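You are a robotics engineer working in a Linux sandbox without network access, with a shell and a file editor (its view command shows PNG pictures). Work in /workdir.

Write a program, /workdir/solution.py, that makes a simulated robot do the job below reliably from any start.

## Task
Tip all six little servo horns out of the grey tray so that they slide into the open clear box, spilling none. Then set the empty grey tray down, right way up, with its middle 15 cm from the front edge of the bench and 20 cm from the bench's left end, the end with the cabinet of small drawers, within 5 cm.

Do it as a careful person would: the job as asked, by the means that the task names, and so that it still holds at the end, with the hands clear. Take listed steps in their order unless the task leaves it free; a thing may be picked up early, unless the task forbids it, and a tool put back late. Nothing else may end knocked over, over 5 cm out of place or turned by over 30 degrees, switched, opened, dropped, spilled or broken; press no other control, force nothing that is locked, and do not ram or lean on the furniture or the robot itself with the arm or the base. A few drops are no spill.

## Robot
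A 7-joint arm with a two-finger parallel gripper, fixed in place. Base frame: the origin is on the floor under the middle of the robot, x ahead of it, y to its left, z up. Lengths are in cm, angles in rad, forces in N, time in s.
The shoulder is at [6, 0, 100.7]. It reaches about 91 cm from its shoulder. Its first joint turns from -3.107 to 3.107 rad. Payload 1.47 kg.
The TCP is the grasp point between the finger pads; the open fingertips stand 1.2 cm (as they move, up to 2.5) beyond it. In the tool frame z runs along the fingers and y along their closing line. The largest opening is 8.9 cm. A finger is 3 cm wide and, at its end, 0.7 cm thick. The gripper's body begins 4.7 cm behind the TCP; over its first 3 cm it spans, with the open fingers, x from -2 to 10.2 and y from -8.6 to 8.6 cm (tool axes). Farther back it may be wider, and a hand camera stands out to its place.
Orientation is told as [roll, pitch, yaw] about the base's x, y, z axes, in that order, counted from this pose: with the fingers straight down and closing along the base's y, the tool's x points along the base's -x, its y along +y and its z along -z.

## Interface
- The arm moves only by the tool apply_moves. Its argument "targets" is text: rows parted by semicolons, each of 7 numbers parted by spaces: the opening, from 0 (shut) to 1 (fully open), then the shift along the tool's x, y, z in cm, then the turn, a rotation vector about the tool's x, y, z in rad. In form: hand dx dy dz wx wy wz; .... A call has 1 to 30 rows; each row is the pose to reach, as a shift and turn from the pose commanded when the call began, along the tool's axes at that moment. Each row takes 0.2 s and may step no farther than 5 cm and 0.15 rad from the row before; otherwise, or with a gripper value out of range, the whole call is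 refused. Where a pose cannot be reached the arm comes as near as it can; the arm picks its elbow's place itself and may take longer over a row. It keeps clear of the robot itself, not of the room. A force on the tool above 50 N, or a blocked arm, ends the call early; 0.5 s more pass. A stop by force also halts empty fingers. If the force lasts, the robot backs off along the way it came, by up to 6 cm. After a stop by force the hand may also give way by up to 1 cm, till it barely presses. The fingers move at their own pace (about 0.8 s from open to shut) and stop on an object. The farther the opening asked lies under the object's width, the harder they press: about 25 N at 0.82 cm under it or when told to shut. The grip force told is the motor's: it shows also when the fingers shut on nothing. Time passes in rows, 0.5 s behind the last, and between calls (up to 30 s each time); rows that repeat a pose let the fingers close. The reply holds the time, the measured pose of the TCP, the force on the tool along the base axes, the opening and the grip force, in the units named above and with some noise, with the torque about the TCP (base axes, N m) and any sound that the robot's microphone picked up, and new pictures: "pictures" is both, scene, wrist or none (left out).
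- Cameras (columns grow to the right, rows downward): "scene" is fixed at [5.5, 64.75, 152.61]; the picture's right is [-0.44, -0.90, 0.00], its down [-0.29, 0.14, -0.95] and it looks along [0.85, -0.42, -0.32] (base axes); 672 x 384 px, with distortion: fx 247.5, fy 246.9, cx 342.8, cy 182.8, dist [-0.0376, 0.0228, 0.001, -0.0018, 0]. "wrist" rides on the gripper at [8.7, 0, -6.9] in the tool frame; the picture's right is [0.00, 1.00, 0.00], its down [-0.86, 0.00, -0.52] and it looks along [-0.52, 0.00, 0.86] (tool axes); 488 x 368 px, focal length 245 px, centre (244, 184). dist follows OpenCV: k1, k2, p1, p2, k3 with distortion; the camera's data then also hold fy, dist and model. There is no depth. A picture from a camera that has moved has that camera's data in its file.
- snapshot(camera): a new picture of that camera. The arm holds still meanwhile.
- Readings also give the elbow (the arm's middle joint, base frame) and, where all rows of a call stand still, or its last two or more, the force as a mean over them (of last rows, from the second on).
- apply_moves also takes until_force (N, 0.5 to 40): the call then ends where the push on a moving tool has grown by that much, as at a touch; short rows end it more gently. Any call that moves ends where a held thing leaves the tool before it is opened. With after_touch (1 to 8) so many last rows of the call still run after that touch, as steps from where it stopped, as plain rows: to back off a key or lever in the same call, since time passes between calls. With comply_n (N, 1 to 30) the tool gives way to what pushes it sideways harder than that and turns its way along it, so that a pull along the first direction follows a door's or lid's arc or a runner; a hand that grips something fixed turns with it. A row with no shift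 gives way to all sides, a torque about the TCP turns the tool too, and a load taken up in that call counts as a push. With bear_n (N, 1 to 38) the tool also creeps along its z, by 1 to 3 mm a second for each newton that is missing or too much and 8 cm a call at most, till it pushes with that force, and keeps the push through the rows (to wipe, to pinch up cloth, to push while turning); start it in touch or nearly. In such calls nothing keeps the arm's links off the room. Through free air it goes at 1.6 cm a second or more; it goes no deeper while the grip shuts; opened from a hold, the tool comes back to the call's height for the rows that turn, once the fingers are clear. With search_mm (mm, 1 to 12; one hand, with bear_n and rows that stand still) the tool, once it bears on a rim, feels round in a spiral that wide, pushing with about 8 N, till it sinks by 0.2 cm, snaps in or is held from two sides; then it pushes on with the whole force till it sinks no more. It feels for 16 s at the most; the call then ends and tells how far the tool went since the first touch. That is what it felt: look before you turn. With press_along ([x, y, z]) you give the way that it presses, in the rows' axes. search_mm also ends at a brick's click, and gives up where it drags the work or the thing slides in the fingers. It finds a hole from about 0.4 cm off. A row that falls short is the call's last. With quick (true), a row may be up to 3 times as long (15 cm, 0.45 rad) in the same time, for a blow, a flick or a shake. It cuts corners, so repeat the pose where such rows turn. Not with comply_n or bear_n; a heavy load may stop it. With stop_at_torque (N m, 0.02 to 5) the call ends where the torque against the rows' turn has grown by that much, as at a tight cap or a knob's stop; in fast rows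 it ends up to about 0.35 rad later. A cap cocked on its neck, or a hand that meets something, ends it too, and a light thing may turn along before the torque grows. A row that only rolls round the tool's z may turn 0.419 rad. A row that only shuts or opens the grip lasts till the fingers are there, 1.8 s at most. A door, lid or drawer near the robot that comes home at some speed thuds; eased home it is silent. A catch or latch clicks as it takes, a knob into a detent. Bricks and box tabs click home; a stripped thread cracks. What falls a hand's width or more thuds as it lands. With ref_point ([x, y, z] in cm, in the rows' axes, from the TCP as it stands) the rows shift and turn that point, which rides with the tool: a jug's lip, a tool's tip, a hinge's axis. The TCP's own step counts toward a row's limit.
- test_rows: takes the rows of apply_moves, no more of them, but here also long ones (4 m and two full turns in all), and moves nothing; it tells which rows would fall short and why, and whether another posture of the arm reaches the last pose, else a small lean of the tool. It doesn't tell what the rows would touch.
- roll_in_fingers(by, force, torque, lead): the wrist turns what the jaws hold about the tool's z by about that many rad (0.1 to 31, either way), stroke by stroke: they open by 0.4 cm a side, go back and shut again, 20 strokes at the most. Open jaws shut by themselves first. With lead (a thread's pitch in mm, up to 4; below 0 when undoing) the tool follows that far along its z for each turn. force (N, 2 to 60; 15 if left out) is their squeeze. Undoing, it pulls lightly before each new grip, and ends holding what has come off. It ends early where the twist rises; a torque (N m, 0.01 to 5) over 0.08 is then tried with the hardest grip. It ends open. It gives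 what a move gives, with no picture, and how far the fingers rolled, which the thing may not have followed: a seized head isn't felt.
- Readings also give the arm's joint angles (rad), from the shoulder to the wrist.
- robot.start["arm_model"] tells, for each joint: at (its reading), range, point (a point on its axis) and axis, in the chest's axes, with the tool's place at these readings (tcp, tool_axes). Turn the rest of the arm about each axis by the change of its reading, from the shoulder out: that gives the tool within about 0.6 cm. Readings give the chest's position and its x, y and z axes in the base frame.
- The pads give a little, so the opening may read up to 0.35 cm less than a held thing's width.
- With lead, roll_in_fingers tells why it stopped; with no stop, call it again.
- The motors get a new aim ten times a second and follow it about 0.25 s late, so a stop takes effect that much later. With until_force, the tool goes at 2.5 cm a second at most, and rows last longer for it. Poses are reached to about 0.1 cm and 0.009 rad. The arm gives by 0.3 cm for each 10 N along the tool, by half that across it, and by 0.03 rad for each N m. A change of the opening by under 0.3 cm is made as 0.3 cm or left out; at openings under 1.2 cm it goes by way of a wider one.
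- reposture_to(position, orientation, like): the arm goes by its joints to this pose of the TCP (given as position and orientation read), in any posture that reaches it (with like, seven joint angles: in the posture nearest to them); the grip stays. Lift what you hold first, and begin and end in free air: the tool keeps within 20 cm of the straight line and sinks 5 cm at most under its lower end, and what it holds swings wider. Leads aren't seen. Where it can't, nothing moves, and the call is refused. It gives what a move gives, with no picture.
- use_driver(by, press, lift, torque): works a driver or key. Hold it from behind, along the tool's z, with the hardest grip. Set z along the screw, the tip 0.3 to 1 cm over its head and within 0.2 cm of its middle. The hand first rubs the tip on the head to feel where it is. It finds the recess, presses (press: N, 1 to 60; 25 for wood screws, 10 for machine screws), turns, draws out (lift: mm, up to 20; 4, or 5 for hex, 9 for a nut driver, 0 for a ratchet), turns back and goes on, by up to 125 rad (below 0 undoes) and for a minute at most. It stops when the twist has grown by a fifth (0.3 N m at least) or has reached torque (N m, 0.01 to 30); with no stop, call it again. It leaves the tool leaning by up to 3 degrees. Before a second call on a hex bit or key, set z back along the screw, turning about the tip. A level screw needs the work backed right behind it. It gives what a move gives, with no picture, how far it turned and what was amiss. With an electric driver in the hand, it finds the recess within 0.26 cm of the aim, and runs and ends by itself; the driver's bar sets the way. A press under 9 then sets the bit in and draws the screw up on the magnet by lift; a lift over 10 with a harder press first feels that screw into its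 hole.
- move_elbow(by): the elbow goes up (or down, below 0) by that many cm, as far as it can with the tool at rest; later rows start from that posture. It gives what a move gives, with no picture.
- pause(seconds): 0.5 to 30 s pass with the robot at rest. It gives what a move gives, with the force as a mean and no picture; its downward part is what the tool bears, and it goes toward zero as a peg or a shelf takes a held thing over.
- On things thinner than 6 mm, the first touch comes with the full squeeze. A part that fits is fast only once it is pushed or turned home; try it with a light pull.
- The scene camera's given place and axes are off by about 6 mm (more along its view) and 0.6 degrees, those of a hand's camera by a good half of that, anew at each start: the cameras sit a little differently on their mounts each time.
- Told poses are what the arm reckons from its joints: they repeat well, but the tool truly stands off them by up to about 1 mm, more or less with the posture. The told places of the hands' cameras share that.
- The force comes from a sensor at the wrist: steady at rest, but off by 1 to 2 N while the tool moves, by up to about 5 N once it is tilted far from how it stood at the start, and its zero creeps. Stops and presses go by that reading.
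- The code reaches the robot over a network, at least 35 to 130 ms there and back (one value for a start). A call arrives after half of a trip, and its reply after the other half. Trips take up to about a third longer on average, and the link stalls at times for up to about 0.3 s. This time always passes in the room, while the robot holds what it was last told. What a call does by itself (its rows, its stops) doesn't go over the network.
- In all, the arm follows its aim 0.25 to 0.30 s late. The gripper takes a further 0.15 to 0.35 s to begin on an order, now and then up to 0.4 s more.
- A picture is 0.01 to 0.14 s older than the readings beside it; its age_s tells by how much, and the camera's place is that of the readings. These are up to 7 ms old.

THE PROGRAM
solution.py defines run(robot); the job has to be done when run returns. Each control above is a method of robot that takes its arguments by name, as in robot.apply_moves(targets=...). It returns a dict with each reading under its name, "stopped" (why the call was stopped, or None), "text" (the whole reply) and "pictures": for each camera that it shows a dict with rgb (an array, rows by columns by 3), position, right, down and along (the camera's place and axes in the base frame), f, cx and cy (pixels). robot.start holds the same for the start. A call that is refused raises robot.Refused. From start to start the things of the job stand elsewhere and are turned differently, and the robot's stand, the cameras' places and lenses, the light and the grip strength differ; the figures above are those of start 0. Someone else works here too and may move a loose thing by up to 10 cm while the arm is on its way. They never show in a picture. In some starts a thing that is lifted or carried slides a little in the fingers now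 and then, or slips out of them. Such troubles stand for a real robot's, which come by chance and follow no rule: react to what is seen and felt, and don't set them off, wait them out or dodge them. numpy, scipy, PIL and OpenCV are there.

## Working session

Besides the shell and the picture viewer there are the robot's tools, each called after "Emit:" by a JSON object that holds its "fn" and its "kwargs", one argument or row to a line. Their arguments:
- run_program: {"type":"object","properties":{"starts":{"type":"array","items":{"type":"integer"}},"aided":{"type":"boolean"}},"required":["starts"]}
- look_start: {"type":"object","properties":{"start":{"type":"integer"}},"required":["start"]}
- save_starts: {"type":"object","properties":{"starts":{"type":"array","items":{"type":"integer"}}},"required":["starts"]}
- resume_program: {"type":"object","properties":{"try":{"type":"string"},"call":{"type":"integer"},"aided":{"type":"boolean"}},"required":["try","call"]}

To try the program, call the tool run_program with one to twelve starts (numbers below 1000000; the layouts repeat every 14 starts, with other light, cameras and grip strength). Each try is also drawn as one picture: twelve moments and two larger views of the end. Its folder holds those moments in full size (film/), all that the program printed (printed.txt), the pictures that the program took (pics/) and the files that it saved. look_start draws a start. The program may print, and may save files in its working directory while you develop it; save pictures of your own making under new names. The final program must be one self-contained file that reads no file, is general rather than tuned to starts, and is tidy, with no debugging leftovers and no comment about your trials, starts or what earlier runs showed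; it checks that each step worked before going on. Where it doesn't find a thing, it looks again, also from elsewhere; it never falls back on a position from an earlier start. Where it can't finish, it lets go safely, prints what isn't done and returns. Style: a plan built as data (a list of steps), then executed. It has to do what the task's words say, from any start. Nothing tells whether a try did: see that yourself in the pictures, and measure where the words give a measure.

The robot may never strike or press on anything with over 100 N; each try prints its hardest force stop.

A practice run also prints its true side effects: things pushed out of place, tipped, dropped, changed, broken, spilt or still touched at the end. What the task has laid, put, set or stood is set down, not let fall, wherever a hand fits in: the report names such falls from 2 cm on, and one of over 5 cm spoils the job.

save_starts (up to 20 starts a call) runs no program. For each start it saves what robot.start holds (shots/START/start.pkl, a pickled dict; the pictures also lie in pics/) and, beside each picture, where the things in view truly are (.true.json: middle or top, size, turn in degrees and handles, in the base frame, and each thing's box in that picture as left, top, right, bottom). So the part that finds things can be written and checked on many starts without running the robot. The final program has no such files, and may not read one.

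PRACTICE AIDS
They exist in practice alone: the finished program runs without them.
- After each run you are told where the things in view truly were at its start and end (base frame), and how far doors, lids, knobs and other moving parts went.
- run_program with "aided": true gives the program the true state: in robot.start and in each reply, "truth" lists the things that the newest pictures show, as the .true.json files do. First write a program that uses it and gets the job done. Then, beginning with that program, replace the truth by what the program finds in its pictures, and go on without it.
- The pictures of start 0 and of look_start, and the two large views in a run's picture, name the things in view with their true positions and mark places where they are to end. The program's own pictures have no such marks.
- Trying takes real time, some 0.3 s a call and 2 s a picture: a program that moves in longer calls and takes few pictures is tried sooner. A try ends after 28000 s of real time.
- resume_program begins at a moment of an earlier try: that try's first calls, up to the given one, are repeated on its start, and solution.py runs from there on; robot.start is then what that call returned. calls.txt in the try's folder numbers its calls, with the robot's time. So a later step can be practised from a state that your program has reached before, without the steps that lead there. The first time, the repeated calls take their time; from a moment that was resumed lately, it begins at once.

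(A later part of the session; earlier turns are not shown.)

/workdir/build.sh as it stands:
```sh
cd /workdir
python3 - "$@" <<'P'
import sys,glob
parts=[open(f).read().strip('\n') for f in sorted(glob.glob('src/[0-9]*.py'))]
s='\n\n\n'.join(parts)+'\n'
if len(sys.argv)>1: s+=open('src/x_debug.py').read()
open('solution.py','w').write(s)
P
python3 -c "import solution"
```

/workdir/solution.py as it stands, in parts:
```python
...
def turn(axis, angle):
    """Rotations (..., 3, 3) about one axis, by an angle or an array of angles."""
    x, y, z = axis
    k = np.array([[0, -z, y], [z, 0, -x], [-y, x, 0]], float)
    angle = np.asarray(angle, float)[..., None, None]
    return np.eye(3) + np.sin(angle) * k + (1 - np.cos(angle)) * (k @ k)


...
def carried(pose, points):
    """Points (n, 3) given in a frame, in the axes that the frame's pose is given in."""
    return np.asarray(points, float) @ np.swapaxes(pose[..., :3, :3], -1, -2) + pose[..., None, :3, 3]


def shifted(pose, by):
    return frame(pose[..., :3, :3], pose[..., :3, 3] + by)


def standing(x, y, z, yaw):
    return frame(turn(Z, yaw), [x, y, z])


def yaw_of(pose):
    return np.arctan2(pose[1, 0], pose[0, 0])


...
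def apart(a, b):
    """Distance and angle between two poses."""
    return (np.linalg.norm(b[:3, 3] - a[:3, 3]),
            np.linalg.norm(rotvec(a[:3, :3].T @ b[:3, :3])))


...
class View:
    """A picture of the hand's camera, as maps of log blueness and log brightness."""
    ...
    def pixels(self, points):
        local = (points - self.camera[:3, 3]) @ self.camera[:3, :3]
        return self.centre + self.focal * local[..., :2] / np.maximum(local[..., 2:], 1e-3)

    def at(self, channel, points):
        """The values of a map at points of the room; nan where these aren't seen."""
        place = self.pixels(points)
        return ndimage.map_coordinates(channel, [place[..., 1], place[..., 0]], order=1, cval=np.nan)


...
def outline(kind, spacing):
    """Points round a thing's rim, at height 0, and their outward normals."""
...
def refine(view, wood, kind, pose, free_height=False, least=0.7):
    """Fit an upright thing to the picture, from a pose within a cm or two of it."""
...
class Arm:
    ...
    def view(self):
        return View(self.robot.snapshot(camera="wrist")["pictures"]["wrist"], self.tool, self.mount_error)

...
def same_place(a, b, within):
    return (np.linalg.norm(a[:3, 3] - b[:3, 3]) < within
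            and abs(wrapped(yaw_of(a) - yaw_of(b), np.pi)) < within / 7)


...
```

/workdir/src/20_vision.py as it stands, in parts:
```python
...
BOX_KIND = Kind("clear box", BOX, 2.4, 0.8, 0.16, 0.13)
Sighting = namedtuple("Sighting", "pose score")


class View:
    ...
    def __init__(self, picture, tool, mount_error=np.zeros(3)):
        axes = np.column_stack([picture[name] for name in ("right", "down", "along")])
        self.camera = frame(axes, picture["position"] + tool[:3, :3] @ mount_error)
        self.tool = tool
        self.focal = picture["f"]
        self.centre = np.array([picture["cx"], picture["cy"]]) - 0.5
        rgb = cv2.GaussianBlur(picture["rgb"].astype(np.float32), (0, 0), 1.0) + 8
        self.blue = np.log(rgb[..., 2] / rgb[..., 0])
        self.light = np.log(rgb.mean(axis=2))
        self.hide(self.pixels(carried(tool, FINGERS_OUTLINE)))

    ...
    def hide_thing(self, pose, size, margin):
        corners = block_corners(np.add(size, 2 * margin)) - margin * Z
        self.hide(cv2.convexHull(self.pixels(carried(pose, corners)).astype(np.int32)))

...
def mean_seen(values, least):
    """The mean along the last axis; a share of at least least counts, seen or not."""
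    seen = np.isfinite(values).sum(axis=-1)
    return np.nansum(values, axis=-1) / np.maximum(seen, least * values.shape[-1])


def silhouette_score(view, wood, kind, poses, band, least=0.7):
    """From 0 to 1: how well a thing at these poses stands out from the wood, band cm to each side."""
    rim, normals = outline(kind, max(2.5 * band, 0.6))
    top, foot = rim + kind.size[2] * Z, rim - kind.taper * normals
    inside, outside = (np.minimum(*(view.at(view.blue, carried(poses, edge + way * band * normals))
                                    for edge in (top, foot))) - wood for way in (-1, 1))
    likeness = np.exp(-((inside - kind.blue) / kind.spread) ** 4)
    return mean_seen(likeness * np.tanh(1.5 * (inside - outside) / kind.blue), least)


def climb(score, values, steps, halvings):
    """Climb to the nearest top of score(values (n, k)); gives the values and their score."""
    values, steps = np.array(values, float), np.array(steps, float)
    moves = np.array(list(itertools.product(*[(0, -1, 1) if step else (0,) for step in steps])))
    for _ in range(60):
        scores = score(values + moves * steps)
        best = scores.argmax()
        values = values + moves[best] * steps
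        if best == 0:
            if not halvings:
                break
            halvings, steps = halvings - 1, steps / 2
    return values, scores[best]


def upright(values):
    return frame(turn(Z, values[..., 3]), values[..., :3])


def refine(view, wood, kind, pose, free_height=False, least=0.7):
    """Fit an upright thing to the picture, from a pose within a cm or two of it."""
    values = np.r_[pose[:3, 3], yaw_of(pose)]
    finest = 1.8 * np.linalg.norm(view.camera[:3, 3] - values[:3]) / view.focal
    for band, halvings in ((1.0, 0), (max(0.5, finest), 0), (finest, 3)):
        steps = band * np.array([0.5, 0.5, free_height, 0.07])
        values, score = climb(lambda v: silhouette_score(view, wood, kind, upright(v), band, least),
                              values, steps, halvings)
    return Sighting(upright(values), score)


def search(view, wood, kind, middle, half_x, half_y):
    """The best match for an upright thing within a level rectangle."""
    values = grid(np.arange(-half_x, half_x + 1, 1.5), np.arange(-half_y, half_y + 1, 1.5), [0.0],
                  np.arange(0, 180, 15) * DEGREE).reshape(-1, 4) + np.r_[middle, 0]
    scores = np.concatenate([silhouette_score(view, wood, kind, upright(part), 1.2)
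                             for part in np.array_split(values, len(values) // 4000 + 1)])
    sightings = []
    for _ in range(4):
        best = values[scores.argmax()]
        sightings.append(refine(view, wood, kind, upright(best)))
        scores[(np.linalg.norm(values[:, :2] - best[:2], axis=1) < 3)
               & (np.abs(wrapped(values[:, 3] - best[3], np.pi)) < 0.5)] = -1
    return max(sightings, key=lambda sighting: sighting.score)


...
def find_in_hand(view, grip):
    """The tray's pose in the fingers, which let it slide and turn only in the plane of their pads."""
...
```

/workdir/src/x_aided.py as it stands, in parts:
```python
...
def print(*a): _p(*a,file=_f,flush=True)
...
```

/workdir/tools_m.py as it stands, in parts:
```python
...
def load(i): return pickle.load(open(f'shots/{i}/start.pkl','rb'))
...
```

View /workdir/a.png

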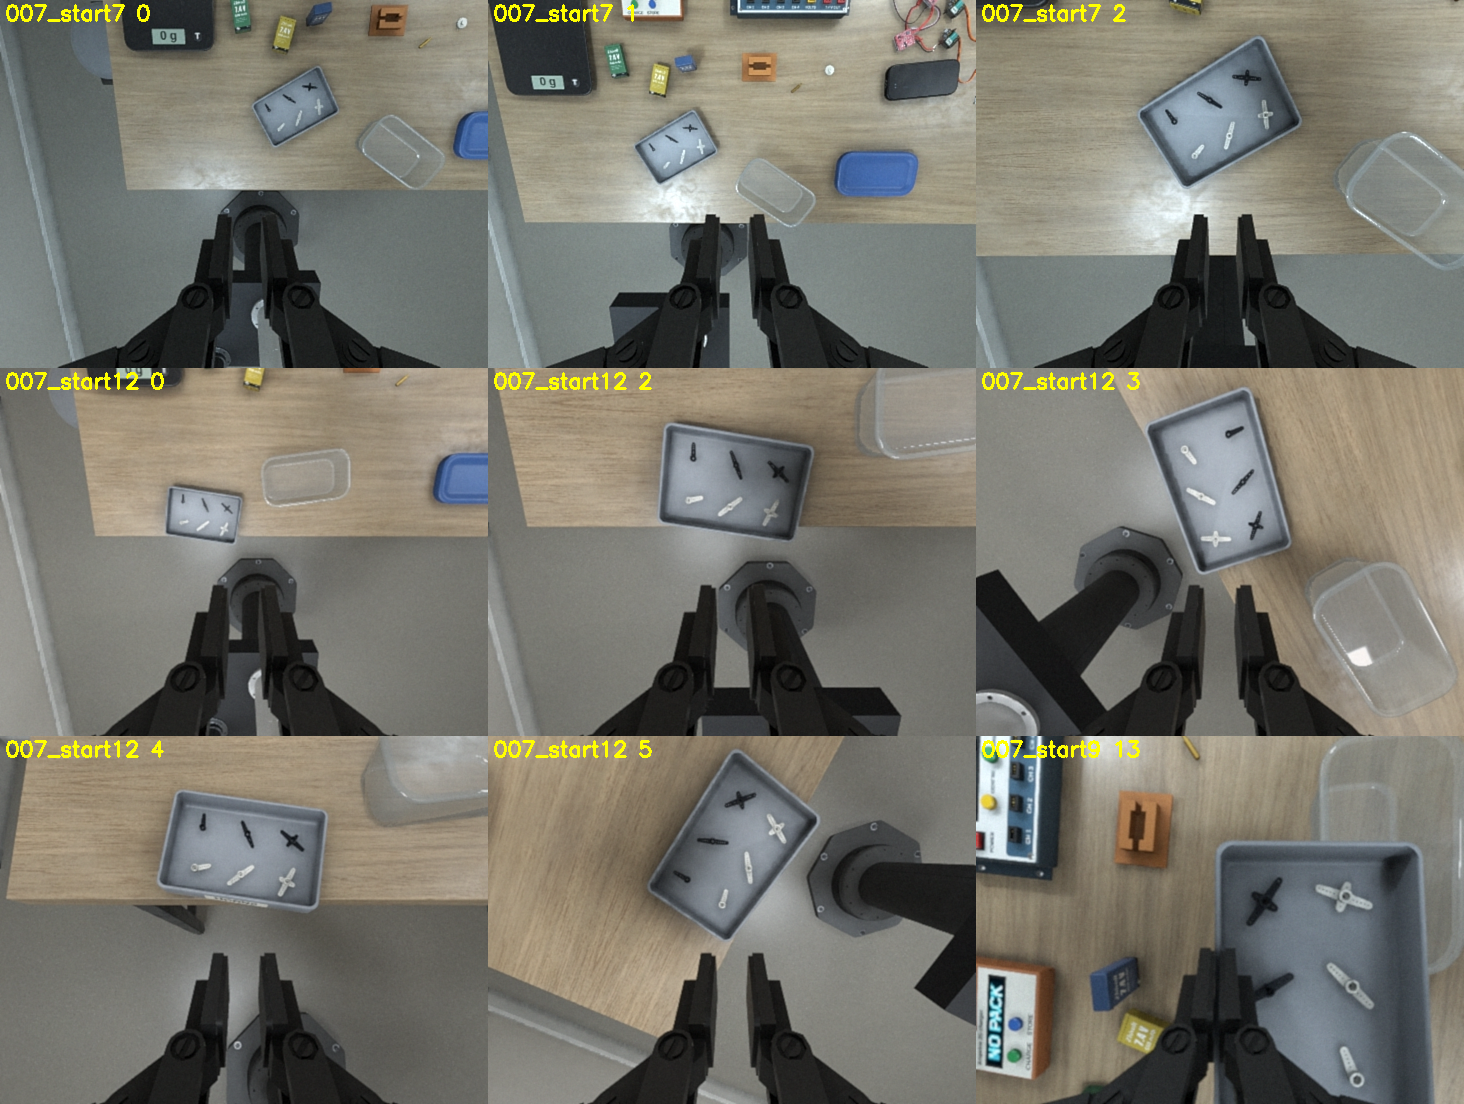

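```bash
cd /workdir && cat > t_score.py <<'P'
import pickle,sys,glob,cv2,numpy as np
import solution as S
np.set_printoptions(precision=2,suppress=True,linewidth=170)
def tpose(l,name):
    t=[t for t in l['truth'] if t['name']==name]
    if not t: return None
    t=t[0]; return t
for r in sorted(glob.glob('runs/007_*'))+['runs/006_start0']:
    L=pickle.load(open(r+'/out.pkl','rb'))
    wood=L[2]['wood']; out=f"{r[5:]:12s} wood {wood:.2f} "
    for name,kind in (('horn tray',S.TRAY_KIND),('spares box',S.BOX_KIND)):
        row=[]
        for l in L[:9]:
            t=tpose(l,name)
            if t is None: continue
            if r.endswith('0') and l is L[0] and name=='horn tray' and 'start0' in r: print(t)
            v=S.View(l['pic'],l['tool'],l['mount'])
            pose=S.standing(*t['centre'][:2],80,np.radians(t['turn_deg'] if 'turn_deg' in t else t['turn']))
            s=S.refine(v,wood,kind,pose)
            rim,n=S.outline(kind,0.6); top=rim+kind.size[2]*S.Z
            ins=np.nanmedian(v.at(v.blue,S.carried(s.pose,top-0.3*n)))-wood; o=np.nanmedian(v.at(v.blue,S.carried(s.pose,top+0.5*n)))-wood
            row.append((s.score,ins,o))
        row=np.array(row); out+=f" | sc {row[:,0]} in {np.nanmedian(row[:,1]):.2f} out {np.nanmedian(row[:,2]):.2f}"
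    print(out)
P
python3 -c "
import pickle
L=pickle.load(open('runs/007_start7/out.pkl','rb')); print(L[2]['truth'][0])"; python3 t_score.py 2>&1 | grep -v Warn | cut -c1-230
```

```text
{'name': 'horn tray', 'centre': [62.5, -1.9, 81.1], 'size': [15.0, 10.0, 2.2], 'yaw': -61.0, 'tilt': 0, 'foot_top_z': [80.0, 82.2]}
Traceback (most recent call last):
  File "/workdir/t_score.py", line 18, in <module>
    pose=S.standing(*t['centre'][:2],80,np.radians(t['turn_deg'] if 'turn_deg' in t else t['turn']))
                                                                                         ~^^^^^^^^
KeyError: 'turn'
```

```bash
cd /workdir && sed -i "s/t\['turn_deg'\] if 'turn_deg' in t else t\['turn'\]/t['yaw']/" t_score.py && python3 t_score.py 2>&1 | grep -v Warn | cut -c1-230
```

```text
  ins=np.nanmedian(v.at(v.blue,S.carried(s.pose,top-0.3*n)))-wood; o=np.nanmedian(v.at(v.blue,S.carried(s.pose,top+0.5*n)))-wood
007_start1   wood -0.16  | sc [0.83 0.71 0.72 0.7  0.8  0.72 0.67 0.62 0.72] in 0.35 out 0.02 | sc [0.73 0.66 0.73 0.   0.72 0.45 0.66 0.83 0.67] in 0.20 out 0.13
007_start10  wood -0.34  | sc [0.87 0.79 0.8  0.8  0.6  0.8  0.72 0.8  0.8 ] in 0.37 out 0.03 | sc [0.85 0.85 0.75 0.39 0.37 0.   0.66 0.85 0.78] in 0.23 out 0.06
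007_start11  wood -0.11  | sc [0.8  0.79 0.74 0.74 0.81 0.74 0.69 0.46 0.72] in 0.35 out 0.01 | sc [0.56 0.73 0.37 0.   0.   0.   0.35 0.79 0.38] in 0.17 out 0.23
007_start12  wood -0.25  | sc [0.6  0.6  0.65 0.66 0.74 0.65 0.56 0.6  0.6 ] in 0.35 out 0.12 | sc [0.87 0.59 0.36 0.73 0.19 0.   0.34 0.87 0.59] in 0.19 out 0.09
007_start2   wood -0.15  | sc [0.86 0.75 0.71 0.68 0.7  0.67 0.68 0.57 0.74] in 0.37 out 0.04 | sc [0.9  0.81 0.82 0.68 0.39 0.   0.69 0.78 0.77] in 0.19 out 0.02
007_start3   wood -0.28  | sc [0.81 0.64 0.73 0.71 0.71 0.72 0.63 0.74 0.77] in 0.35 out 0.04 | sc [0.86 0.89 0.57 0.4  0.24 0.   0.52 0.87 0.57] in 0.21 out 0.21
007_start4   wood -0.25  | sc [0.84 0.75 0.77 0.77 0.63 0.8  0.72 0.76 0.77] in 0.36 out 0.02 | sc [0.76 0.9  0.45 0.61 0.19 0.   0.4  0.86 0.45] in 0.22 out 0.14
007_start5   wood -0.21  | sc [0.73 0.72 0.56 0.51 0.43 0.46 0.51 0.65 0.74] in 0.31 out 0.01 | sc [0.7  0.91 0.51 0.4  0.58 0.18 0.59 0.83 0.73] in 0.17 out 0.06
007_start6   wood -0.23  | sc [0.77 0.62 0.67 0.66 0.74 0.65 0.61 0.78 0.75] in 0.37 out 0.03 | sc [0.78 0.86 0.55 0.21 0.29 0.   0.44 0.82 0.49] in 0.19 out 0.14
007_start7   wood -0.17  | sc [0.81 0.68 0.62 0.44 0.6  0.39 0.61 0.64 0.43] in 0.31 out 0.01 | sc [0.86 0.85 0.73 0.44 0.29 0.32 0.73 0.72 0.44] in 0.20 out 0.04
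007_start8   wood -0.25  | sc [0.85 0.8  0.75 0.75 0.64 0.77 0.7  0.38 0.  ] in 0.35 out 0.01 | sc [0.54 0.43 0.52 0.   0.22 0.1  0.35 0.5  0.87] in 0.21 out 0.16
007_start9   wood -0.21  | sc [0.81 0.7  0.71 0.7  0.79 0.71 0.66 0.61 0.73] in 0.37 out 0.02 | sc [0.88 0.71 0.52 0.11 0.2  0.   0.41 0.8  0.52] in 0.19 out 0.08
{'name': 'horn tray', 'centre': [58.9, -7.1, 81.1], 'size': [15.0, 10.0, 2.2], 'yaw': -93.0, 'tilt': 0, 'foot_top_z': [80.0, 82.2]}
006_start0   wood -0.22  | sc [0.83 0.65 0.76 0.76 0.67 0.77 0.67 0.66 0.  ] in 0.35 out 0.02 | sc [0.73 0.9  0.67 0.3  0.28 0.   0.57 0.   0.  ] in 0.19 out 0.13
```

```bash
cd /workdir && python3 - <<'P' 2>&1 | grep -v Warn
import pickle,cv2,numpy as np
import solution as S
np.set_printoptions(precision=2,suppress=True,linewidth=200)
ims=[]
for r,i in (('007_start7',5),('007_start5',4),('007_start10',5)):
    L=pickle.load(open(f'runs/{r}/out.pkl','rb')); l=L[i]; wood=L[2]['wood']
    v=S.View(l['pic'],l['tool'],l['mount']); t=[t for t in l['truth'] if t['name']=='horn tray'][0]
    kind=S.TRAY_KIND
    s=S.refine(v,wood,kind,S.standing(*t['centre'][:2],80,np.radians(t['yaw'])))
    s2=S.refine(v,wood,kind,s.pose,free_height=True)
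    print(r,s.score,s.pose[:3,3],s2.score,s2.pose[:3,3])
    c=v.pixels(s.pose[None,:3,3])[0].astype(int)
    b=np.nan_to_num(v.blue-wood); bm=cv2.applyColorMap(np.clip((b+0.1)*400,0,255).astype(np.uint8),cv2.COLORMAP_TURBO)[...,::-1]
    pair=[]
    for im in (l['pic']['rgb'],bm):
        im=cv2.resize(im,None,fx=2,fy=2,interpolation=cv2.INTER_NEAREST).copy()
        rim,n=S.outline(kind,0.6)
        for p in v.pixels(S.carried(s.pose,rim+2.2*S.Z)): cv2.circle(im,tuple((2*p+1).astype(int)),1,(255,0,0),-1)
        im=np.pad(im,((300,300),(300,300),(0,0)))
        pair.append(im[2*c[1]+300-220:2*c[1]+300+220,2*c[0]+300-240:2*c[0]+300+240])
    ims.append(np.vstack(pair))
cv2.imwrite('a.png',np.hstack(ims)[...,::-1])
P
```

```text
007_start7 0.3875607081821987 [61.97 -2.19 80.  ] 0.6541519619169689 [62.84 -1.86 78.95]
007_start5 0.42923642443372056 [ 64.17 -11.32  80.  ] 0.8161352204113472 [ 65.05 -11.34  79.09]
007_start10 0.795531532981179 [66.28  4.14 80.  ] 0.817388460233614 [66.29  4.12 79.77]
```

View /workdir/a.png

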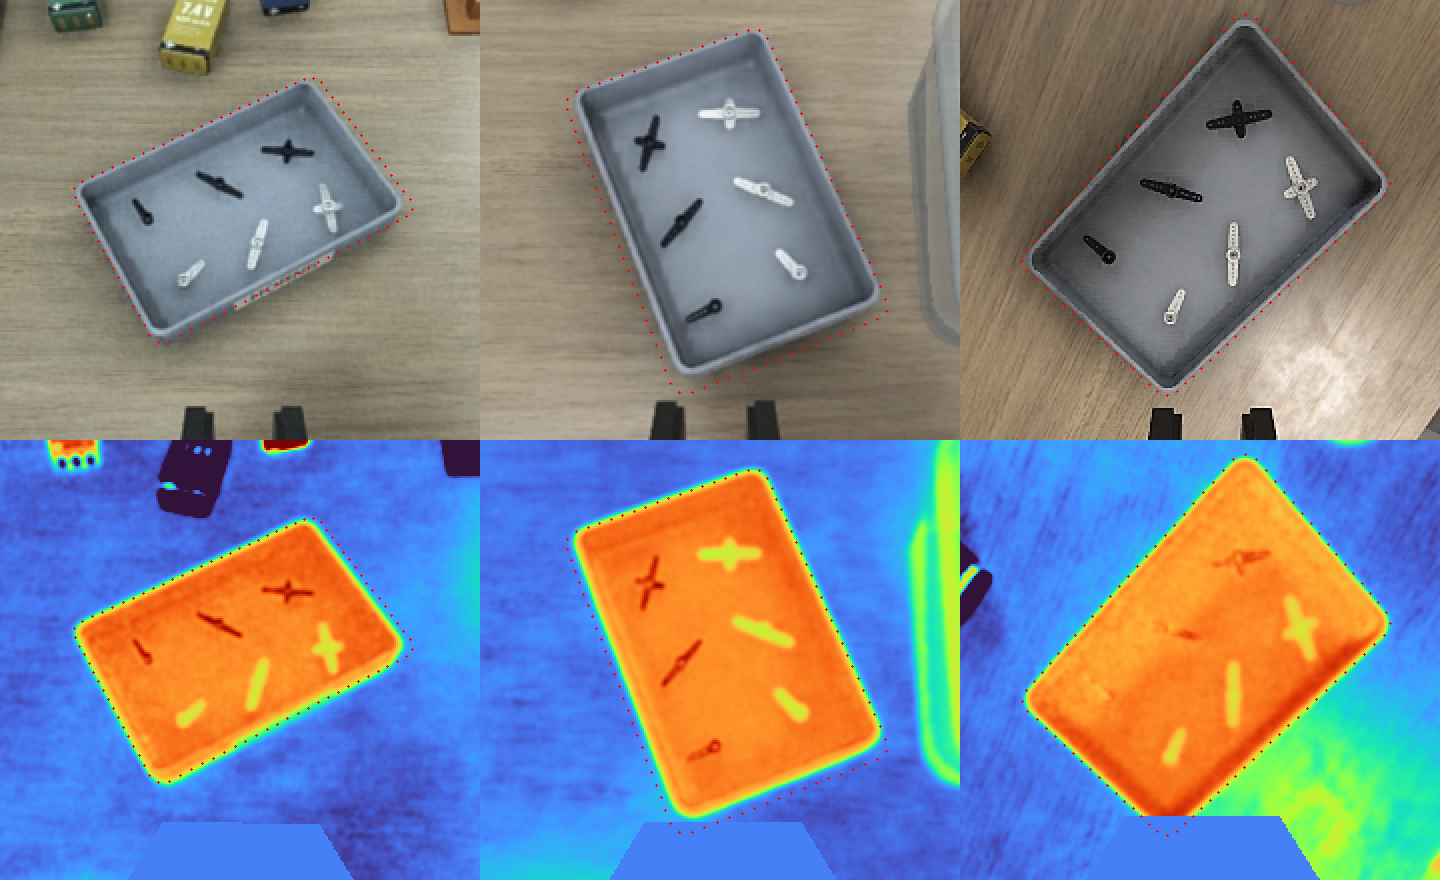

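```bash
cd /workdir && grep -h "calibrate_camera t" runs/007_*/log.txt; grep -h "survey_bench" runs/007_*/log.txt | uniq -f4 | head -20; grep "pickup\|left\|horns" runs/007_*/log.txt | cut -c10-120; for i in 3 4 6 11; do echo $i; grep "check_grip" runs/007_start$i/log.txt | cut -d' ' -f5-; done
```

```text
7 calibrate_camera t 20.0 z 79.87 mount [-0.38  0.21  0.24]
7 calibrate_camera t 21.1 z 80.11 mount [ 0.4  -0.32 -0.32]
7 calibrate_camera t 22.0 z 79.75 mount [-0.04  0.03  0.23]
7 calibrate_camera t 20.4 z 79.91 mount [-0.52 -0.1   0.41]
7 calibrate_camera t 21.9 z 79.89 mount [-0.21  0.32 -0.39]
7 calibrate_camera t 20.9 z 79.95 mount [ 0.11 -0.19 -0.06]
7 calibrate_camera t 20.5 z 79.80 mount [ 0.35  0.3  -0.54]
7 calibrate_camera t 20.5 z 80.02 mount [ 0.09 -0.16  0.51]
7 calibrate_camera t 19.4 z 79.89 mount [0.58 0.48 0.13]
7 calibrate_camera t 22.7 z 79.94 mount [-0.22 -0.01  0.26]
2 survey_bench t 6.9 bench [51.37 30.04 80.18] -0.012
2 survey_bench t 7.2 bench [50.36 39.28 79.7 ] -0.003
2 survey_bench t 7.9 bench [50.32 30.09 79.69] -0.008
22 survey_bench t 82.3 bench [50.32 30.09 79.75] -0.008
2 survey_bench t 7.2 bench [50.02 40.19 80.18] -0.004
2 survey_bench t 6.9 bench [56.06 34.5  80.68] -0.003
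2 survey_bench t 7.1 bench [46.23 34.77 80.17] -0.008
2 survey_bench t 7.5 bench [50.35 29.43 79.73] -0.007
2 survey_bench t 7.1 bench [50.69 30.04 79.18] -0.010
2 survey_bench t 6.4 bench [45.35 34.47 80.68] -0.007
2 survey_bench t 8.1 bench [44.91 33.88 80.25] 0.002
2 survey_bench t 6.9 bench [54.91 36.06 79.22] -0.012
2 survey_bench t 7.7 bench [50.7  39.58 79.72] -0.013
19 survey_bench t 69.0 bench [50.7  39.58 79.94] -0.013
start1/log.txt:9 find_things t 25.1 horns 559
start1/log.txt:   pickup (2.44, 0, array([0.5, 4.8, 0.5]), 45)
start1/log.txt:20 pour t 64.0 left 0
start1/log.txt:27 find_things t 87.0 horns 0
start10/log.txt:9 find_things t 26.0 horns 326
start10/log.txt:   pickup (6.85, -108, array([ 0. , -4.8,  0.5]), 35)
start10/log.txt:20 pour t 69.9 left 0
start10/log.txt:27 find_things t 93.3 horns 0
start11/log.txt:9 find_things t 25.8 horns 643
start11/log.txt:   pickup (2.84, 9, array([-0.5, -4.8,  0.5]), 35)
start11/log.txt:20 pour t 66.5 left 63
start11/log.txt:20 set_down TROUBLE stopped in row 16: the held thing left the tool; the commanded pose is now 
start11/log.txt:24 find_things t 86.7 horns 0
start11/log.txt:28 find_things t 94.3 horns 0
start2/log.txt:9 find_things t 24.4 horns 590
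start2/log.txt:   pickup (3.12, 2, array([0.5, 4.8, 0.5]), 45)
start2/log.txt:20 pour t 66.6 left 0
start2/log.txt:27 find_things t 89.5 horns 0
start3/log.txt:9 find_things t 27.5 horns 437
start3/log.txt:   pickup (3.16, 126, array([-0.5, -4.8,  0.5]), 35)
start3/log.txt:20 pour t 75.4 left 46
start3/log.txt:27 find_things t 100.6 horns 0
start4/log.txt:9 find_things t 25.5 horns 400
start4/log.txt:   pickup (5.31, -68, array([0.5, 4.8, 0.5]), 45)
start4/log.txt:20 pour t 67.5 left 0
start4/log.txt:27 find_things t 91.1 horns 0
start5/log.txt:9 find_things t 24.5 horns 474
start5/log.txt:   pickup (6.01, 21, array([0. , 4.8, 0.5]), 35)
start5/log.txt:20 pour t 64.1 left 33
start5/log.txt:27 find_things t 87.5 horns 0
start6/log.txt:9 find_things t 25.4 horns 240
start6/log.txt:   pickup (2.19, -115, array([0. , 4.8, 0.5]), 45)
start6/log.txt:20 pour t 68.2 left 0
start6/log.txt:27 find_things t 96.2 horns 0
start8/log.txt:10 find_things t 27.2 horns 567
start8/log.txt:   pickup (4.0, -6, array([ 0.25, -4.8 ,  0.5 ]), 35)
start8/log.txt:21 pour t 69.1 left 0
start8/log.txt:29 find_things t 95.2 horns 0
start9/log.txt:9 find_things t 26.8 horns 442
start9/log.txt:   pickup (4.03, 6, array([0. , 4.8, 0.5]), 35)
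start9/log.txt:21 find_things t 74.4 horns 352
start9/log.txt:   pickup (3.52, -68, array([ 0. , -4.8,  0.5]), 35)
start9/log.txt:32 pour t 119.0 left 0
start9/log.txt:39 find_things t 143.9 horns 0
3
corner [-0.45 -4.65  0.37] lean 35 tilt 0 z 81.5 w 0.27 err [ 0.13 -0.01  0.03]
corner [-0.48 -4.68  0.43] lean 35 tilt 0 z 88.5 w 0.27 err [ 0.17 -0.05 -0.01]
corner [-0.46 -4.55  0.9 ] lean 35 tilt 10 z 89.4 w 0.27 err [-0.04 -0.19  0.05]
corner [-0.51 -4.71  0.99] lean 35 tilt 30 z 92.5 w 0.27 err [-0.04 -0.14  0.11]
corner [-0.52 -4.72  0.94] lean 35 tilt 50 z 94.6 w 0.27 err [-0.04  0.01  0.14]
corner [-0.55 -4.75  1.06] lean 34 tilt 67 z 95.5 w 0.27 err [ 0.01 -0.03  0.09]
corner [-0.48 -4.75  1.03] lean 34 tilt 85 z 95.6 w 0.27 err [-0.07 -0.    0.1 ]
corner [-0.5  -4.72  0.99] lean 35 tilt 122 z 95.1 w 0.27 err [-0.04  0.17  0.11]
corner [-0.45 -4.72  1.  ] lean 35 tilt 10 z 90.0 w 0.27 err [-0.13 -0.2   0.01]
corner [-0.49 -4.75  1.  ] lean 34 tilt 0 z 88.6 w 0.32 err [-0.04 -0.24 -0.05]
corner [-0.5  -4.65  1.  ] lean 34 tilt 0 z 81.9 w 0.32 err [-0.09 -0.26 -0.04]
corner [-0.42 -4.69  1.01] lean 34 tilt 0 z 80.9 w 0.32 err [-0.08 -0.29  0.02]
4
corner [0.41 4.71 0.26] lean 45 tilt 0 z 81.7 w 0.28 err [0.1  0.11 0.21]
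corner [0.38 4.72 0.64] lean 44 tilt 1 z 88.2 w 0.28 err [0.07 0.09 0.21]
corner [0.29 4.75 1.27] lean 43 tilt 8 z 89.4 w 0.32 err [ 0.14 -0.06  0.16]
corner [0.01 4.68 1.73] lean 41 tilt 28 z 92.0 w 0.32 err [ 0.16 -0.12  0.14]
corner [-0.02  4.65  1.76] lean 41 tilt 50 z 94.7 w 0.32 err [ 0.13 -0.14  0.11]
corner [0.04 4.65 1.72] lean 41 tilt 68 z 95.6 w 0.32 err [-0.02 -0.16  0.12]
corner [0.03 4.7  1.67] lean 41 tilt 85 z 95.6 w 0.32 err [-0.19 -0.14  0.04]
corner [-0.07  4.78  1.41] lean 38 tilt 119 z 95.0 w 0.32 err [-0.27 -0.04 -0.04]
corner [-0.1   4.72  1.6 ] lean 37 tilt 10 z 89.9 w 0.28 err [0.08 0.01 0.21]
corner [-0.05  4.68  1.62] lean 37 tilt 0 z 88.3 w 0.32 err [0.18 0.   0.2 ]
corner [-0.06  4.65  1.63] lean 38 tilt 0 z 82.0 w 0.32 err [ 0.17 -0.02  0.2 ]
corner [-0.05  4.68  1.65] lean 37 tilt 1 z 81.0 w 0.32 err [0.09 0.06 0.19]
6
corner [0.08 4.8  0.34] lean 45 tilt 0 z 81.6 w 0.29 err [0.05 0.06 0.12]
corner [0.05 4.8  1.04] lean 44 tilt 1 z 88.0 w 0.33 err [ 0.03 -0.03  0.16]
corner [0.01 4.8  1.03] lean 45 tilt 10 z 90.1 w 0.33 err [ 0.05 -0.01  0.17]
corner [0.02 4.8  0.97] lean 45 tilt 30 z 92.6 w 0.33 err [-0.12  0.    0.07]
corner [0.01 4.84 0.98] lean 45 tilt 50 z 94.8 w 0.29 err [-0.1  -0.06  0.13]
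corner [0.11 4.87 1.01] lean 45 tilt 67 z 95.7 w 0.29 err [-0.12  0.04  0.08]
corner [0.18 4.86 0.96] lean 44 tilt 84 z 95.8 w 0.29 err [-0.22  0.    0.19]
corner [0.1  4.94 1.11] lean 44 tilt 122 z 95.2 w 0.29 err [-0.08  0.08 -0.05]
corner [-0.31  4.77  1.29] lean 41 tilt 8 z 90.0 w 0.29 err [0.07 0.02 0.21]
corner [-0.4   4.77  2.19] lean 43 tilt 2 z 87.7 w 0.33 err [ 0.07 -0.02 -0.1 ]
corner [-0.4   4.77  2.22] lean 43 tilt 0 z 82.0 w 0.33 err [ 0.13 -0.03 -0.11]
corner [-0.4   4.67  2.19] lean 43 tilt 0 z 81.1 w 0.33 err [ 0.03  0.1  -0.06]
11
corner [-0.59 -4.87  0.49] lean 35 tilt 0 z 81.4 w 0.29 err [ 0.    0.01 -0.05]
corner [-0.53 -4.88  0.53] lean 35 tilt 0 z 88.3 w 0.29 err [-0.02 -0.03 -0.14]
corner [-0.65 -4.81  1.42] lean 35 tilt 10 z 88.9 w 0.32 err [-0.    0.02 -0.12]
corner [-0.69 -4.81  1.46] lean 35 tilt 30 z 92.3 w 0.32 err [ 0.06  0.05 -0.13]
corner [-0.69 -4.81  1.47] lean 35 tilt 50 z 94.6 w 0.29 err [ 0.   -0.01 -0.18]
corner [-1.17 -4.81  2.05] lean 33 tilt 66 z 94.6 w 0.32 err [ 0.05 -0.14 -0.25]
corner [-1.33 -4.77  1.83] lean 32 tilt 84 z 95.3 w 0.32 err [ 0.02 -0.08 -0.17]
corner [-1.31 -4.81  1.83] lean 31 tilt 121 z 95.0 w 0.32 err [ 0.04 -0.11 -0.07]
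corner [-1.25 -4.78  1.87] lean 31 tilt 10 z 90.0 w 0.29 err [ 0.06 -0.   -0.15]
```

```bash
cd /workdir && python3 - <<'P'
p='src/20_vision.py'; s=open(p).read()
old=s[s.index('def silhouette_score'):s.index('def climb')]
new='''def silhouette_score(view, wood, kind, poses, band, least=0.7):
    """From 0 to 1: how well a thing at these poses stands out from the wood, band cm to each side."""
    rim, normals = outline(kind, max(2.5 * band, 0.6))
    top, foot = rim + kind.size[2] * Z, rim - kind.taper * normals
    eye = carried(np.linalg.inv(poses), [view.camera[:3, 3]])
    facing = ((eye - top) * (normals - kind.taper / kind.size[2] * Z)).sum(axis=-1, keepdims=True) > 0
    edge = np.where(facing, foot, top)
    inside, outside = (view.at(view.blue, carried(poses, edge + way * band * normals)) - wood for way in (-1, 1))
    likeness = np.exp(-((inside - kind.blue) / kind.spread) ** 4)
    return mean_seen(likeness * np.tanh(1.5 * (inside - outside) / kind.blue), least)


'''
s=s.replace(old,new)
old=s[s.index('def refine'):s.index('def search')]
new='''def refine(view, wood, kind, pose, free_height=False, least=0.7):
    """Fit an upright thing to the picture, from a pose within a cm or two of it."""
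    values = np.r_[pose[:3, 3], yaw_of(pose)]
    finest = 1.8 * np.linalg.norm(view.camera[:3, 3] - values[:3]) / view.focal
    scores = []
    for band, halvings in ((1.0, 0), (0.6, 1), (finest, 3)):
        steps = band * np.array([0.5, 0.5, free_height, 0.07])
        values, score = climb(lambda v: silhouette_score(view, wood, kind, upright(v), band, least),
                              values, steps, halvings)
        scores.append(score)
    return Sighting(upright(values), scores[1])


'''
s=s.replace(old,new)
open(p,'w').write(s)
P
bash build.sh dbg; python3 t_score.py 2>&1 | grep -v "Warn\|nanmedian" | cut -c1-200
cat > t_search.py <<'P'
import pickle,sys,glob,numpy as np
import solution as S
from multiprocessing import Pool
np.set_printoptions(precision=2,suppress=True,linewidth=170)
def one(r):
    L=pickle.load(open(r+'/out.pkl','rb')); wood=L[2]['wood']; bench=L[2]['bench']; out=f"{r[5:]:14s}"
    for name,kind in (('horn tray',S.TRAY_KIND),('spares box',S.BOX_KIND)):
        t=[t for l in L[:3] for t in l['truth'] if t['name']==name][0]
        for l in L[:2]:
            v=S.View(l['pic'],l['tool'],l['mount'])
            s=S.search(v,wood,kind,S.carried(bench,[[20,-55,0]])[0],21,54)
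            e=np.linalg.norm(s.pose[:2,3]-t['centre'][:2])
            v.hide_thing(S.standing(*t['centre'][:2],80,np.radians(t['yaw'])),kind.size,1.0)
            f=S.search(v,wood,kind,S.carried(bench,[[20,-55,0]])[0],21,54)
            out+=f" | {s.score:.2f} e {e:4.1f} false {f.score:.2f}"
    return out
with Pool(8) as p: print('\n'.join(p.map(one,sorted(glob.glob(sys.argv[1])))))
P
nproc; time python3 t_search.py 'runs/007_*'
```

```text
007_start1   wood -0.16  | sc [0.9  0.81 0.85 0.83 0.93 0.85 0.81 0.87 0.88] in 0.35 out 0.02 | sc [0.81 0.69 0.81 0.08 0.79 0.52 0.73 0.82 0.81] in 0.21 out 0.12
007_start10  wood -0.34  | sc [0.91 0.85 0.87 0.88 0.92 0.88 0.84 0.87 0.87] in 0.37 out 0.03 | sc [0.86 0.84 0.74 0.39 0.59 0.09 0.69 0.82 0.77] in 0.22 out 0.08
007_start11  wood -0.11  | sc [0.89 0.87 0.86 0.84 0.93 0.86 0.83 0.58 0.86] in 0.35 out 0.01 | sc [0.6  0.67 0.5  0.   0.4  0.   0.58 0.77 0.5 ] in 0.17 out 0.21
007_start12  wood -0.25  | sc [0.69 0.67 0.76 0.8  0.89 0.78 0.72 0.7  0.68] in 0.35 out 0.12 | sc [0.89 0.63 0.46 0.83 0.5  0.   0.4  0.89 0.63] in 0.19 out 0.09
007_start2   wood -0.15  | sc [0.91 0.83 0.85 0.84 0.92 0.85 0.82 0.79 0.88] in 0.37 out 0.04 | sc [0.9  0.82 0.85 0.74 0.47 0.13 0.87 0.8  0.76] in 0.19 out 0.02
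007_start3   wood -0.28  | sc [0.88 0.74 0.88 0.87 0.93 0.87 0.84 0.84 0.88] in 0.35 out 0.04 | sc [0.88 0.91 0.62 0.65 0.49 0.   0.56 0.87 0.62] in 0.20 out 0.22
007_start4   wood -0.25  | sc [0.9  0.83 0.87 0.87 0.92 0.89 0.85 0.87 0.87] in 0.36 out 0.02 | sc [0.8  0.92 0.59 0.73 0.45 0.   0.45 0.87 0.59] in 0.22 out 0.14
007_start5   wood -0.21  | sc [0.86 0.83 0.87 0.85 0.91 0.87 0.82 0.83 0.88] in 0.31 out 0.01 | sc [0.79 0.93 0.9  0.56 0.82 0.44 0.88 0.86 0.93] in 0.18 out 0.05
007_start6   wood -0.23  | sc [0.87 0.72 0.88 0.89 0.93 0.89 0.85 0.88 0.89] in 0.37 out 0.03 | sc [0.76 0.9  0.72 0.19 0.37 0.   0.51 0.82 0.69] in 0.20 out 0.14
007_start7   wood -0.17  | sc [0.89 0.78 0.85 0.91 0.92 0.85 0.82 0.85 0.9 ] in 0.31 out 0.01 | sc [0.85 0.85 0.72 0.4  0.54 0.64 0.67 0.72 0.43] in 0.20 out 0.03
007_start8   wood -0.25  | sc [0.91 0.86 0.86 0.86 0.93 0.89 0.84 0.47 0.09] in 0.35 out 0.01 | sc [0.67 0.61 0.69 0.   0.31 0.25 0.61 0.63 0.86] in 0.21 out 0.16
007_start9   wood -0.21  | sc [0.89 0.81 0.87 0.86 0.93 0.86 0.84 0.82 0.88] in 0.37 out 0.02 | sc [0.9  0.75 0.73 0.12 0.42 0.   0.62 0.84 0.73] in 0.19 out 0.08
{'name': 'horn tray', 'centre': [58.9, -7.1, 81.1], 'size': [15.0, 10.0, 2.2], 'yaw': -93.0, 'tilt': 0, 'foot_top_z': [80.0, 82.2]}
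006_start0   wood -0.22  | sc [0.9  0.75 0.87 0.86 0.92 0.88 0.83 0.81 0.  ] in 0.35 out 0.03 | sc [0.7  0.88 0.74 0.49 0.44 0.   0.74 0.   0.  ] in 0.19 out 0.14
2
007_start1     | 0.91 e  0.5 false 0.47 | 0.81 e 27.5 false 0.81 | 0.81 e  0.4 false 0.45 | 0.70 e  0.5 false 0.57
007_start10    | 0.91 e  0.4 false 0.48 | 0.85 e  0.4 false 0.55 | 0.86 e  0.7 false 0.42 | 0.83 e  0.4 false 0.58
007_start11    | 0.89 e  0.3 false 0.46 | 0.86 e  0.1 false 0.81 | 0.61 e  0.9 false 0.43 | 0.67 e  0.3 false 0.52
007_start12    | 0.69 e  0.3 false 0.49 | 0.66 e  0.7 false 0.53 | 0.89 e  0.5 false 0.54 | 0.64 e  0.4 false 0.63
007_start2     | 0.91 e  0.6 false 0.14 | 0.82 e  0.6 false 0.50 | 0.91 e  0.7 false 0.26 | 0.84 e  0.5 false 0.53
007_start3     | 0.88 e  0.6 false 0.63 | 0.73 e  0.5 false 0.57 | 0.88 e  0.6 false 0.68 | 0.91 e  0.6 false 0.50
007_start4     | 0.90 e  0.4 false 0.48 | 0.83 e  0.3 false 0.80 | 0.80 e  0.8 false 0.43 | 0.91 e  0.4 false 0.48
007_start5     | 0.89 e  0.4 false 0.49 | 0.84 e  0.3 false 0.79 | 0.82 e  0.4 false 0.49 | 0.93 e  0.4 false 0.41
007_start6     | 0.87 e  0.3 false 0.64 | 0.72 e  0.3 false 0.56 | 0.77 e 48.2 false 0.77 | 0.91 e  0.4 false 0.55
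007_start7     | 0.89 e  0.4 false 0.70 | 0.77 e  0.6 false 0.60 | 0.84 e  0.3 false 0.73 | 0.85 e  0.3 false 0.54
007_start8     | 0.91 e  0.9 false 0.17 | 0.87 e  1.1 false 0.54 | 0.67 e  1.0 false 0.46 | 0.59 e  1.1 false 0.36
007_start9     | 0.89 e  0.4 false 0.47 | 0.81 e  0.3 false 0.56 | 0.89 e  0.7 false 0.42 | 0.74 e  0.3 false 0.61
real	0m8.224s
user	0m14.485s
sys	0m1.769s
```

```bash
cd /workdir && cat > t_search2.py <<'P'
import pickle,sys,glob,numpy as np,warnings
warnings.simplefilter('ignore')
import solution as S
from multiprocessing import Pool
def feats(v,wood,kind,pose):
    rim,n=S.outline(kind,1.0)
    inner=np.concatenate([rim*0.6,rim*0.3]); outer=rim+2.5*n
    li,lo=np.nanmean(v.at(v.light,S.carried(pose,inner))),np.nanmedian(v.at(v.light,S.carried(pose,outer)))
    return f"{li-lo:5.2f} b {np.nanmean(v.at(v.blue,S.carried(pose,inner)))-wood:5.2f}"
def one(r):
    L=pickle.load(open(r+'/out.pkl','rb')); wood=L[2]['wood']; bench=L[2]['bench']; out=''
    for name,kind in (('horn tray',S.TRAY_KIND),('spares box',S.BOX_KIND)):
        t=[t for l in L[:3] for t in l['truth'] if t['name']==name][0]
        tp=S.standing(*t['centre'][:2],80,np.radians(t['yaw']))
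        out+=f"{r[9:]:8s}{name[:4]}"
        for l in L[:2]:
            v=S.View(l['pic'],l['tool'],l['mount'])
            out+=' | T '+feats(v,wood,kind,tp)
            v2=S.View(l['pic'],l['tool'],l['mount']); v2.hide_thing(tp,kind.size,1.0)
            f=S.search(v2,wood,kind,S.carried(bench,[[20,-55,0]])[0],21,54)
            out+=f" F {f.score:.2f} {(f.pose[:2,3]-bench[:2,3]).round()} "+feats(v,wood,kind,f.pose)
        out+='\n'
    return out
with Pool(2) as p: print(''.join(p.map(one,sorted(glob.glob(sys.argv[1])))))
P
python3 t_search2.py 'runs/007_*'
```

```text
start1  horn | T  0.07 b  0.36 F 0.47 [ 33. -12.]   nan b   nan | T  0.07 b  0.36 F 0.81 [ 33. -12.] -0.64 b  0.31
start1  spar | T  0.04 b  0.16 F 0.45 [ 11. -34.] -0.08 b  0.32 | T  0.11 b  0.18 F 0.57 [ 31. -15.] -0.80 b  0.30
start10 horn | T  0.04 b  0.37 F 0.48 [ 33. -12.] -0.36 b  0.30 | T -0.00 b  0.37 F 0.55 [ 33. -12.] -0.70 b  0.30
start10 spar | T  0.02 b  0.19 F 0.42 [ 16. -36.]  0.10 b  0.37 | T  0.03 b  0.17 F 0.58 [ 31. -13.] -0.62 b  0.29
start11 horn | T -0.03 b  0.36 F 0.46 [ 33. -12.] -0.29 b  0.31 | T  0.03 b  0.36 F 0.81 [ 33. -12.] -0.62 b  0.32
start11 spar | T  0.01 b  0.18 F 0.43 [ 17. -40.]  0.08 b  0.36 | T  0.02 b  0.16 F 0.52 [ 35. -17.] -0.78 b  0.32
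start12 horn | T  0.08 b  0.35 F 0.49 [ 33. -12.] -0.27 b  0.30 | T  0.09 b  0.35 F 0.53 [ 33. -12.] -0.64 b  0.29
start12 spar | T  0.01 b  0.15 F 0.54 [ 32. -14.] -0.53 b  0.29 | T  0.02 b  0.18 F 0.63 [ 31. -13.] -0.60 b  0.29
start2  horn | T  0.03 b  0.37 F 0.14 [26. -1.] -0.04 b  0.12 | T  0.03 b  0.37 F 0.50 [ 33. -12.] -0.30 b  0.31
start2  spar | T  0.06 b  0.18 F 0.26 [ 12. -32.]  0.02 b  0.38 | T -0.02 b  0.15 F 0.53 [ 31. -13.] -0.69 b  0.31
start3  horn | T  0.07 b  0.38 F 0.63 [ 32. -12.] -0.58 b  0.31 | T  0.01 b  0.37 F 0.57 [ 32. -12.] -0.54 b  0.31
start3  spar | T  0.02 b  0.18 F 0.68 [ 31. -13.] -0.75 b  0.31 | T  0.01 b  0.17 F 0.50 [ 31. -13.] -0.41 b  0.31
start4  horn | T  0.03 b  0.37 F 0.48 [ 33. -12.] -0.33 b  0.30 | T  0.06 b  0.36 F 0.80 [ 33. -12.] -0.68 b  0.31
start4  spar | T  0.02 b  0.20 F 0.43 [ 13. -37.]  0.10 b  0.37 | T  0.02 b  0.17 F 0.48 [ 35. -17.] -0.79 b  0.31
start5  horn | T  0.01 b  0.36 F 0.49 [ 33. -12.] -0.36 b  0.31 | T  0.03 b  0.36 F 0.79 [ 33. -12.] -0.70 b  0.31
start5  spar | T  0.00 b  0.18 F 0.49 [ 31. -13.] -0.46 b  0.31 | T  0.04 b  0.16 F 0.41 [ 14. -42.]  0.07 b  0.36
start6  horn | T  0.08 b  0.36 F 0.64 [ 33. -12.] -0.56 b  0.30 | T  0.02 b  0.36 F 0.56 [ 33. -12.] -0.55 b  0.30
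start6  spar | T  0.01 b  0.17 F 0.77 [ 31. -14.] -0.72 b  0.30 | T -0.02 b  0.17 F 0.55 [ 35. -17.] -0.86 b  0.31
start7  horn | T  0.04 b  0.37 F 0.70 [ 33. -12.] -0.67 b  0.31 | T  0.05 b  0.36 F 0.60 [ 33. -12.] -0.67 b  0.32
start7  spar | T  0.05 b  0.17 F 0.73 [ 31. -13.] -0.78 b  0.32 | T  0.09 b  0.17 F 0.54 [ 35. -16.] -0.85 b  0.32
start8  horn | T -0.03 b  0.36 F 0.17 [ 14. -79.] -0.18 b  0.87 | T  0.04 b  0.36 F 0.54 [ 33. -12.] -0.49 b  0.30
start8  spar | T  0.06 b  0.16 F 0.46 [ 15. -37.]  0.05 b  0.37 | T -0.00 b  0.16 F 0.36 [ 35. -17.] -0.83 b  0.30
start9  horn | T  0.06 b  0.37 F 0.47 [ 33. -12.] -0.18 b  0.31 | T  0.05 b  0.37 F 0.56 [ 33. -12.] -0.64 b  0.30
start9  spar | T  0.02 b  0.16 F 0.42 [ 15. -30.]  0.09 b  0.36 | T  0.01 b  0.17 F 0.61 [ 31. -13.] -0.58 b  0.31
```

```bash
cd /workdir && python3 - <<'P'
p='src/20_vision.py'; s=open(p).read()
s=s.replace('''    return mean_seen(likeness * np.tanh(1.5 * (inside - outside) / kind.blue), least)
''','''    floor = carried(poses, 0.6 * foot[::2])
    unlike = (view.at(view.light, floor) < DARK) | (np.abs(view.at(view.blue, floor) - wood - kind.blue) > kind.spread)
    return (mean_seen(likeness * np.tanh(1.5 * (inside - outside) / kind.blue), least)
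            * np.minimum(1.3 * (1 - unlike.mean(axis=-1)), 1))
''')
s=s.replace('''        self.light = np.log(rgb.mean(axis=2))
''','''        self.light = np.log(rgb.mean(axis=2) / np.median(rgb))
''')
s=s.replace('''Sighting = namedtuple("Sighting", "pose score")
''','''Sighting = namedtuple("Sighting", "pose score")
DARK = -0.7   # the log brightness under which a thing counts as black
''')
open(p,'w').write(s)
P
bash build.sh dbg; python3 t_search.py 'runs/007_*'
cat > t_box.py <<'P'
import pickle,sys,glob,numpy as np
import solution as S
from multiprocessing import Pool
np.set_printoptions(precision=2,suppress=True,linewidth=170)
def one(r):
    L=pickle.load(open(r+'/out.pkl','rb')); out=''
    for i,l in enumerate(L):
        if 'pour' in l['tag'] and 'pour' not in L[i-1]['tag']:
            v=S.View(l['pic'],l['tool'],l['mount']); t=S.find_in_hand(v,l['first_grip']).pose
            v.hide_thing(t,S.TRAY,0.2); box=l['box']
            s=S.refine(v,l['wood'],S.BOX_KIND,box,least=0.25)
            out+=f"{r[5:]:14s} {i} score {s.score:.2f} off {S.apart(s.pose,box)[0]:.2f} {S.apart(s.pose,box)[1]:.2f} seen {S.silhouette_score(v,l['wood'],S.BOX_KIND,box,0.6,1.0)/S.silhouette_score(v,l['wood'],S.BOX_KIND,box,0.6,0.01):.2f}"
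            miss=[]
            for d in (2.5,5,9):
                n=0
                for a in range(0,360,30):
                    b=S.shifted(box,d*S.turn(S.Z,np.radians(a))@S.X); s=S.refine(v,l['wood'],S.BOX_KIND,b,least=0.25)
                    n+=s.score>0.45 and S.same_place(s.pose,b,1.0)
                miss.append(int(n))
            out+=f" missed moves {miss}\n"
    return out
with Pool(2) as p: print(''.join(p.map(one,sorted(glob.glob(sys.argv[1])))))
P
python3 t_box.py 'runs/007_*'
```

```text
007_start1     | 0.91 e  0.5 false 0.47 | 0.81 e  0.6 false 0.31 | 0.81 e  0.4 false 0.15 | 0.70 e  0.5 false 0.29
007_start10    | 0.91 e  0.4 false 0.49 | 0.85 e  0.4 false 0.28 | 0.86 e  0.7 false 0.20 | 0.83 e  0.4 false 0.26
007_start11    | 0.89 e  0.3 false 0.46 | 0.86 e  0.1 false 0.37 | 0.61 e  0.9 false 0.26 | 0.67 e  0.3 false 0.27
007_start12    | 0.69 e  0.3 false 0.49 | 0.67 e  0.7 false 0.36 | 0.89 e  0.5 false 0.28 | 0.64 e  0.4 false 0.21
007_start2     | 0.91 e  0.6 false 0.16 | 0.82 e  0.6 false 0.50 | 0.91 e  0.7 false 0.14 | 0.84 e  0.5 false 0.27
007_start3     | 0.88 e  0.6 false 0.56 | 0.74 e  0.5 false 0.28 | 0.88 e  0.6 false 0.29 | 0.91 e  0.6 false 0.24
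007_start4     | 0.90 e  0.4 false 0.49 | 0.83 e  0.3 false 0.36 | 0.80 e  0.8 false 0.17 | 0.91 e  0.4 false 0.24
007_start5     | 0.89 e  0.4 false 0.49 | 0.84 e  0.3 false 0.40 | 0.82 e  0.4 false 0.30 | 0.93 e  0.4 false 0.17
007_start6     | 0.87 e  0.3 false 0.55 | 0.72 e  0.3 false 0.28 | 0.73 e  0.4 false 0.28 | 0.91 e  0.4 false 0.22
007_start7     | 0.89 e  0.4 false 0.41 | 0.77 e  0.6 false 0.29 | 0.84 e  0.3 false 0.23 | 0.85 e  0.3 false 0.21
007_start8     | 0.91 e  0.9 false 0.14 | 0.87 e  1.1 false 0.52 | 0.67 e  1.0 false 0.18 | 0.59 e  1.1 false 0.20
007_start9     | 0.89 e  0.4 false 0.47 | 0.81 e  0.3 false 0.37 | 0.89 e  0.7 false 0.26 | 0.74 e  0.3 false 0.28
007_start1     13 score 0.89 off 0.12 0.01 seen 0.43 missed moves [0, 1, 0]
007_start10    13 score 0.76 off 0.15 0.05 seen 0.27 missed moves [0, 1, 0]
007_start11    13 score 0.82 off 0.07 0.03 seen 0.23 missed moves [1, 1, 0]
007_start2     13 score 0.89 off 0.13 0.01 seen 0.27 missed moves [1, 0, 0]
007_start3     13 score 0.89 off 0.12 0.05 seen 0.20 missed moves [0, 1, 0]
007_start4     13 score 0.69 off 1.53 0.00 seen 0.37 missed moves [2, 1, 0]
007_start5     13 score 0.92 off 0.04 0.01 seen 0.43 missed moves [2, 1, 1]
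007_start6     13 score 0.75 off 0.06 0.00 seen 0.47 missed moves [0, 1, 0]
007_start8     14 score 0.79 off 0.07 0.00 seen 0.40 missed moves [2, 1, 0]
007_start9     13 score 0.50 off 0.17 0.03 seen 0.13 missed moves [0, 0, 0]
007_start9     25 score 0.90 off 0.25 0.00 seen 0.27 missed moves [2, 0, 0]
```

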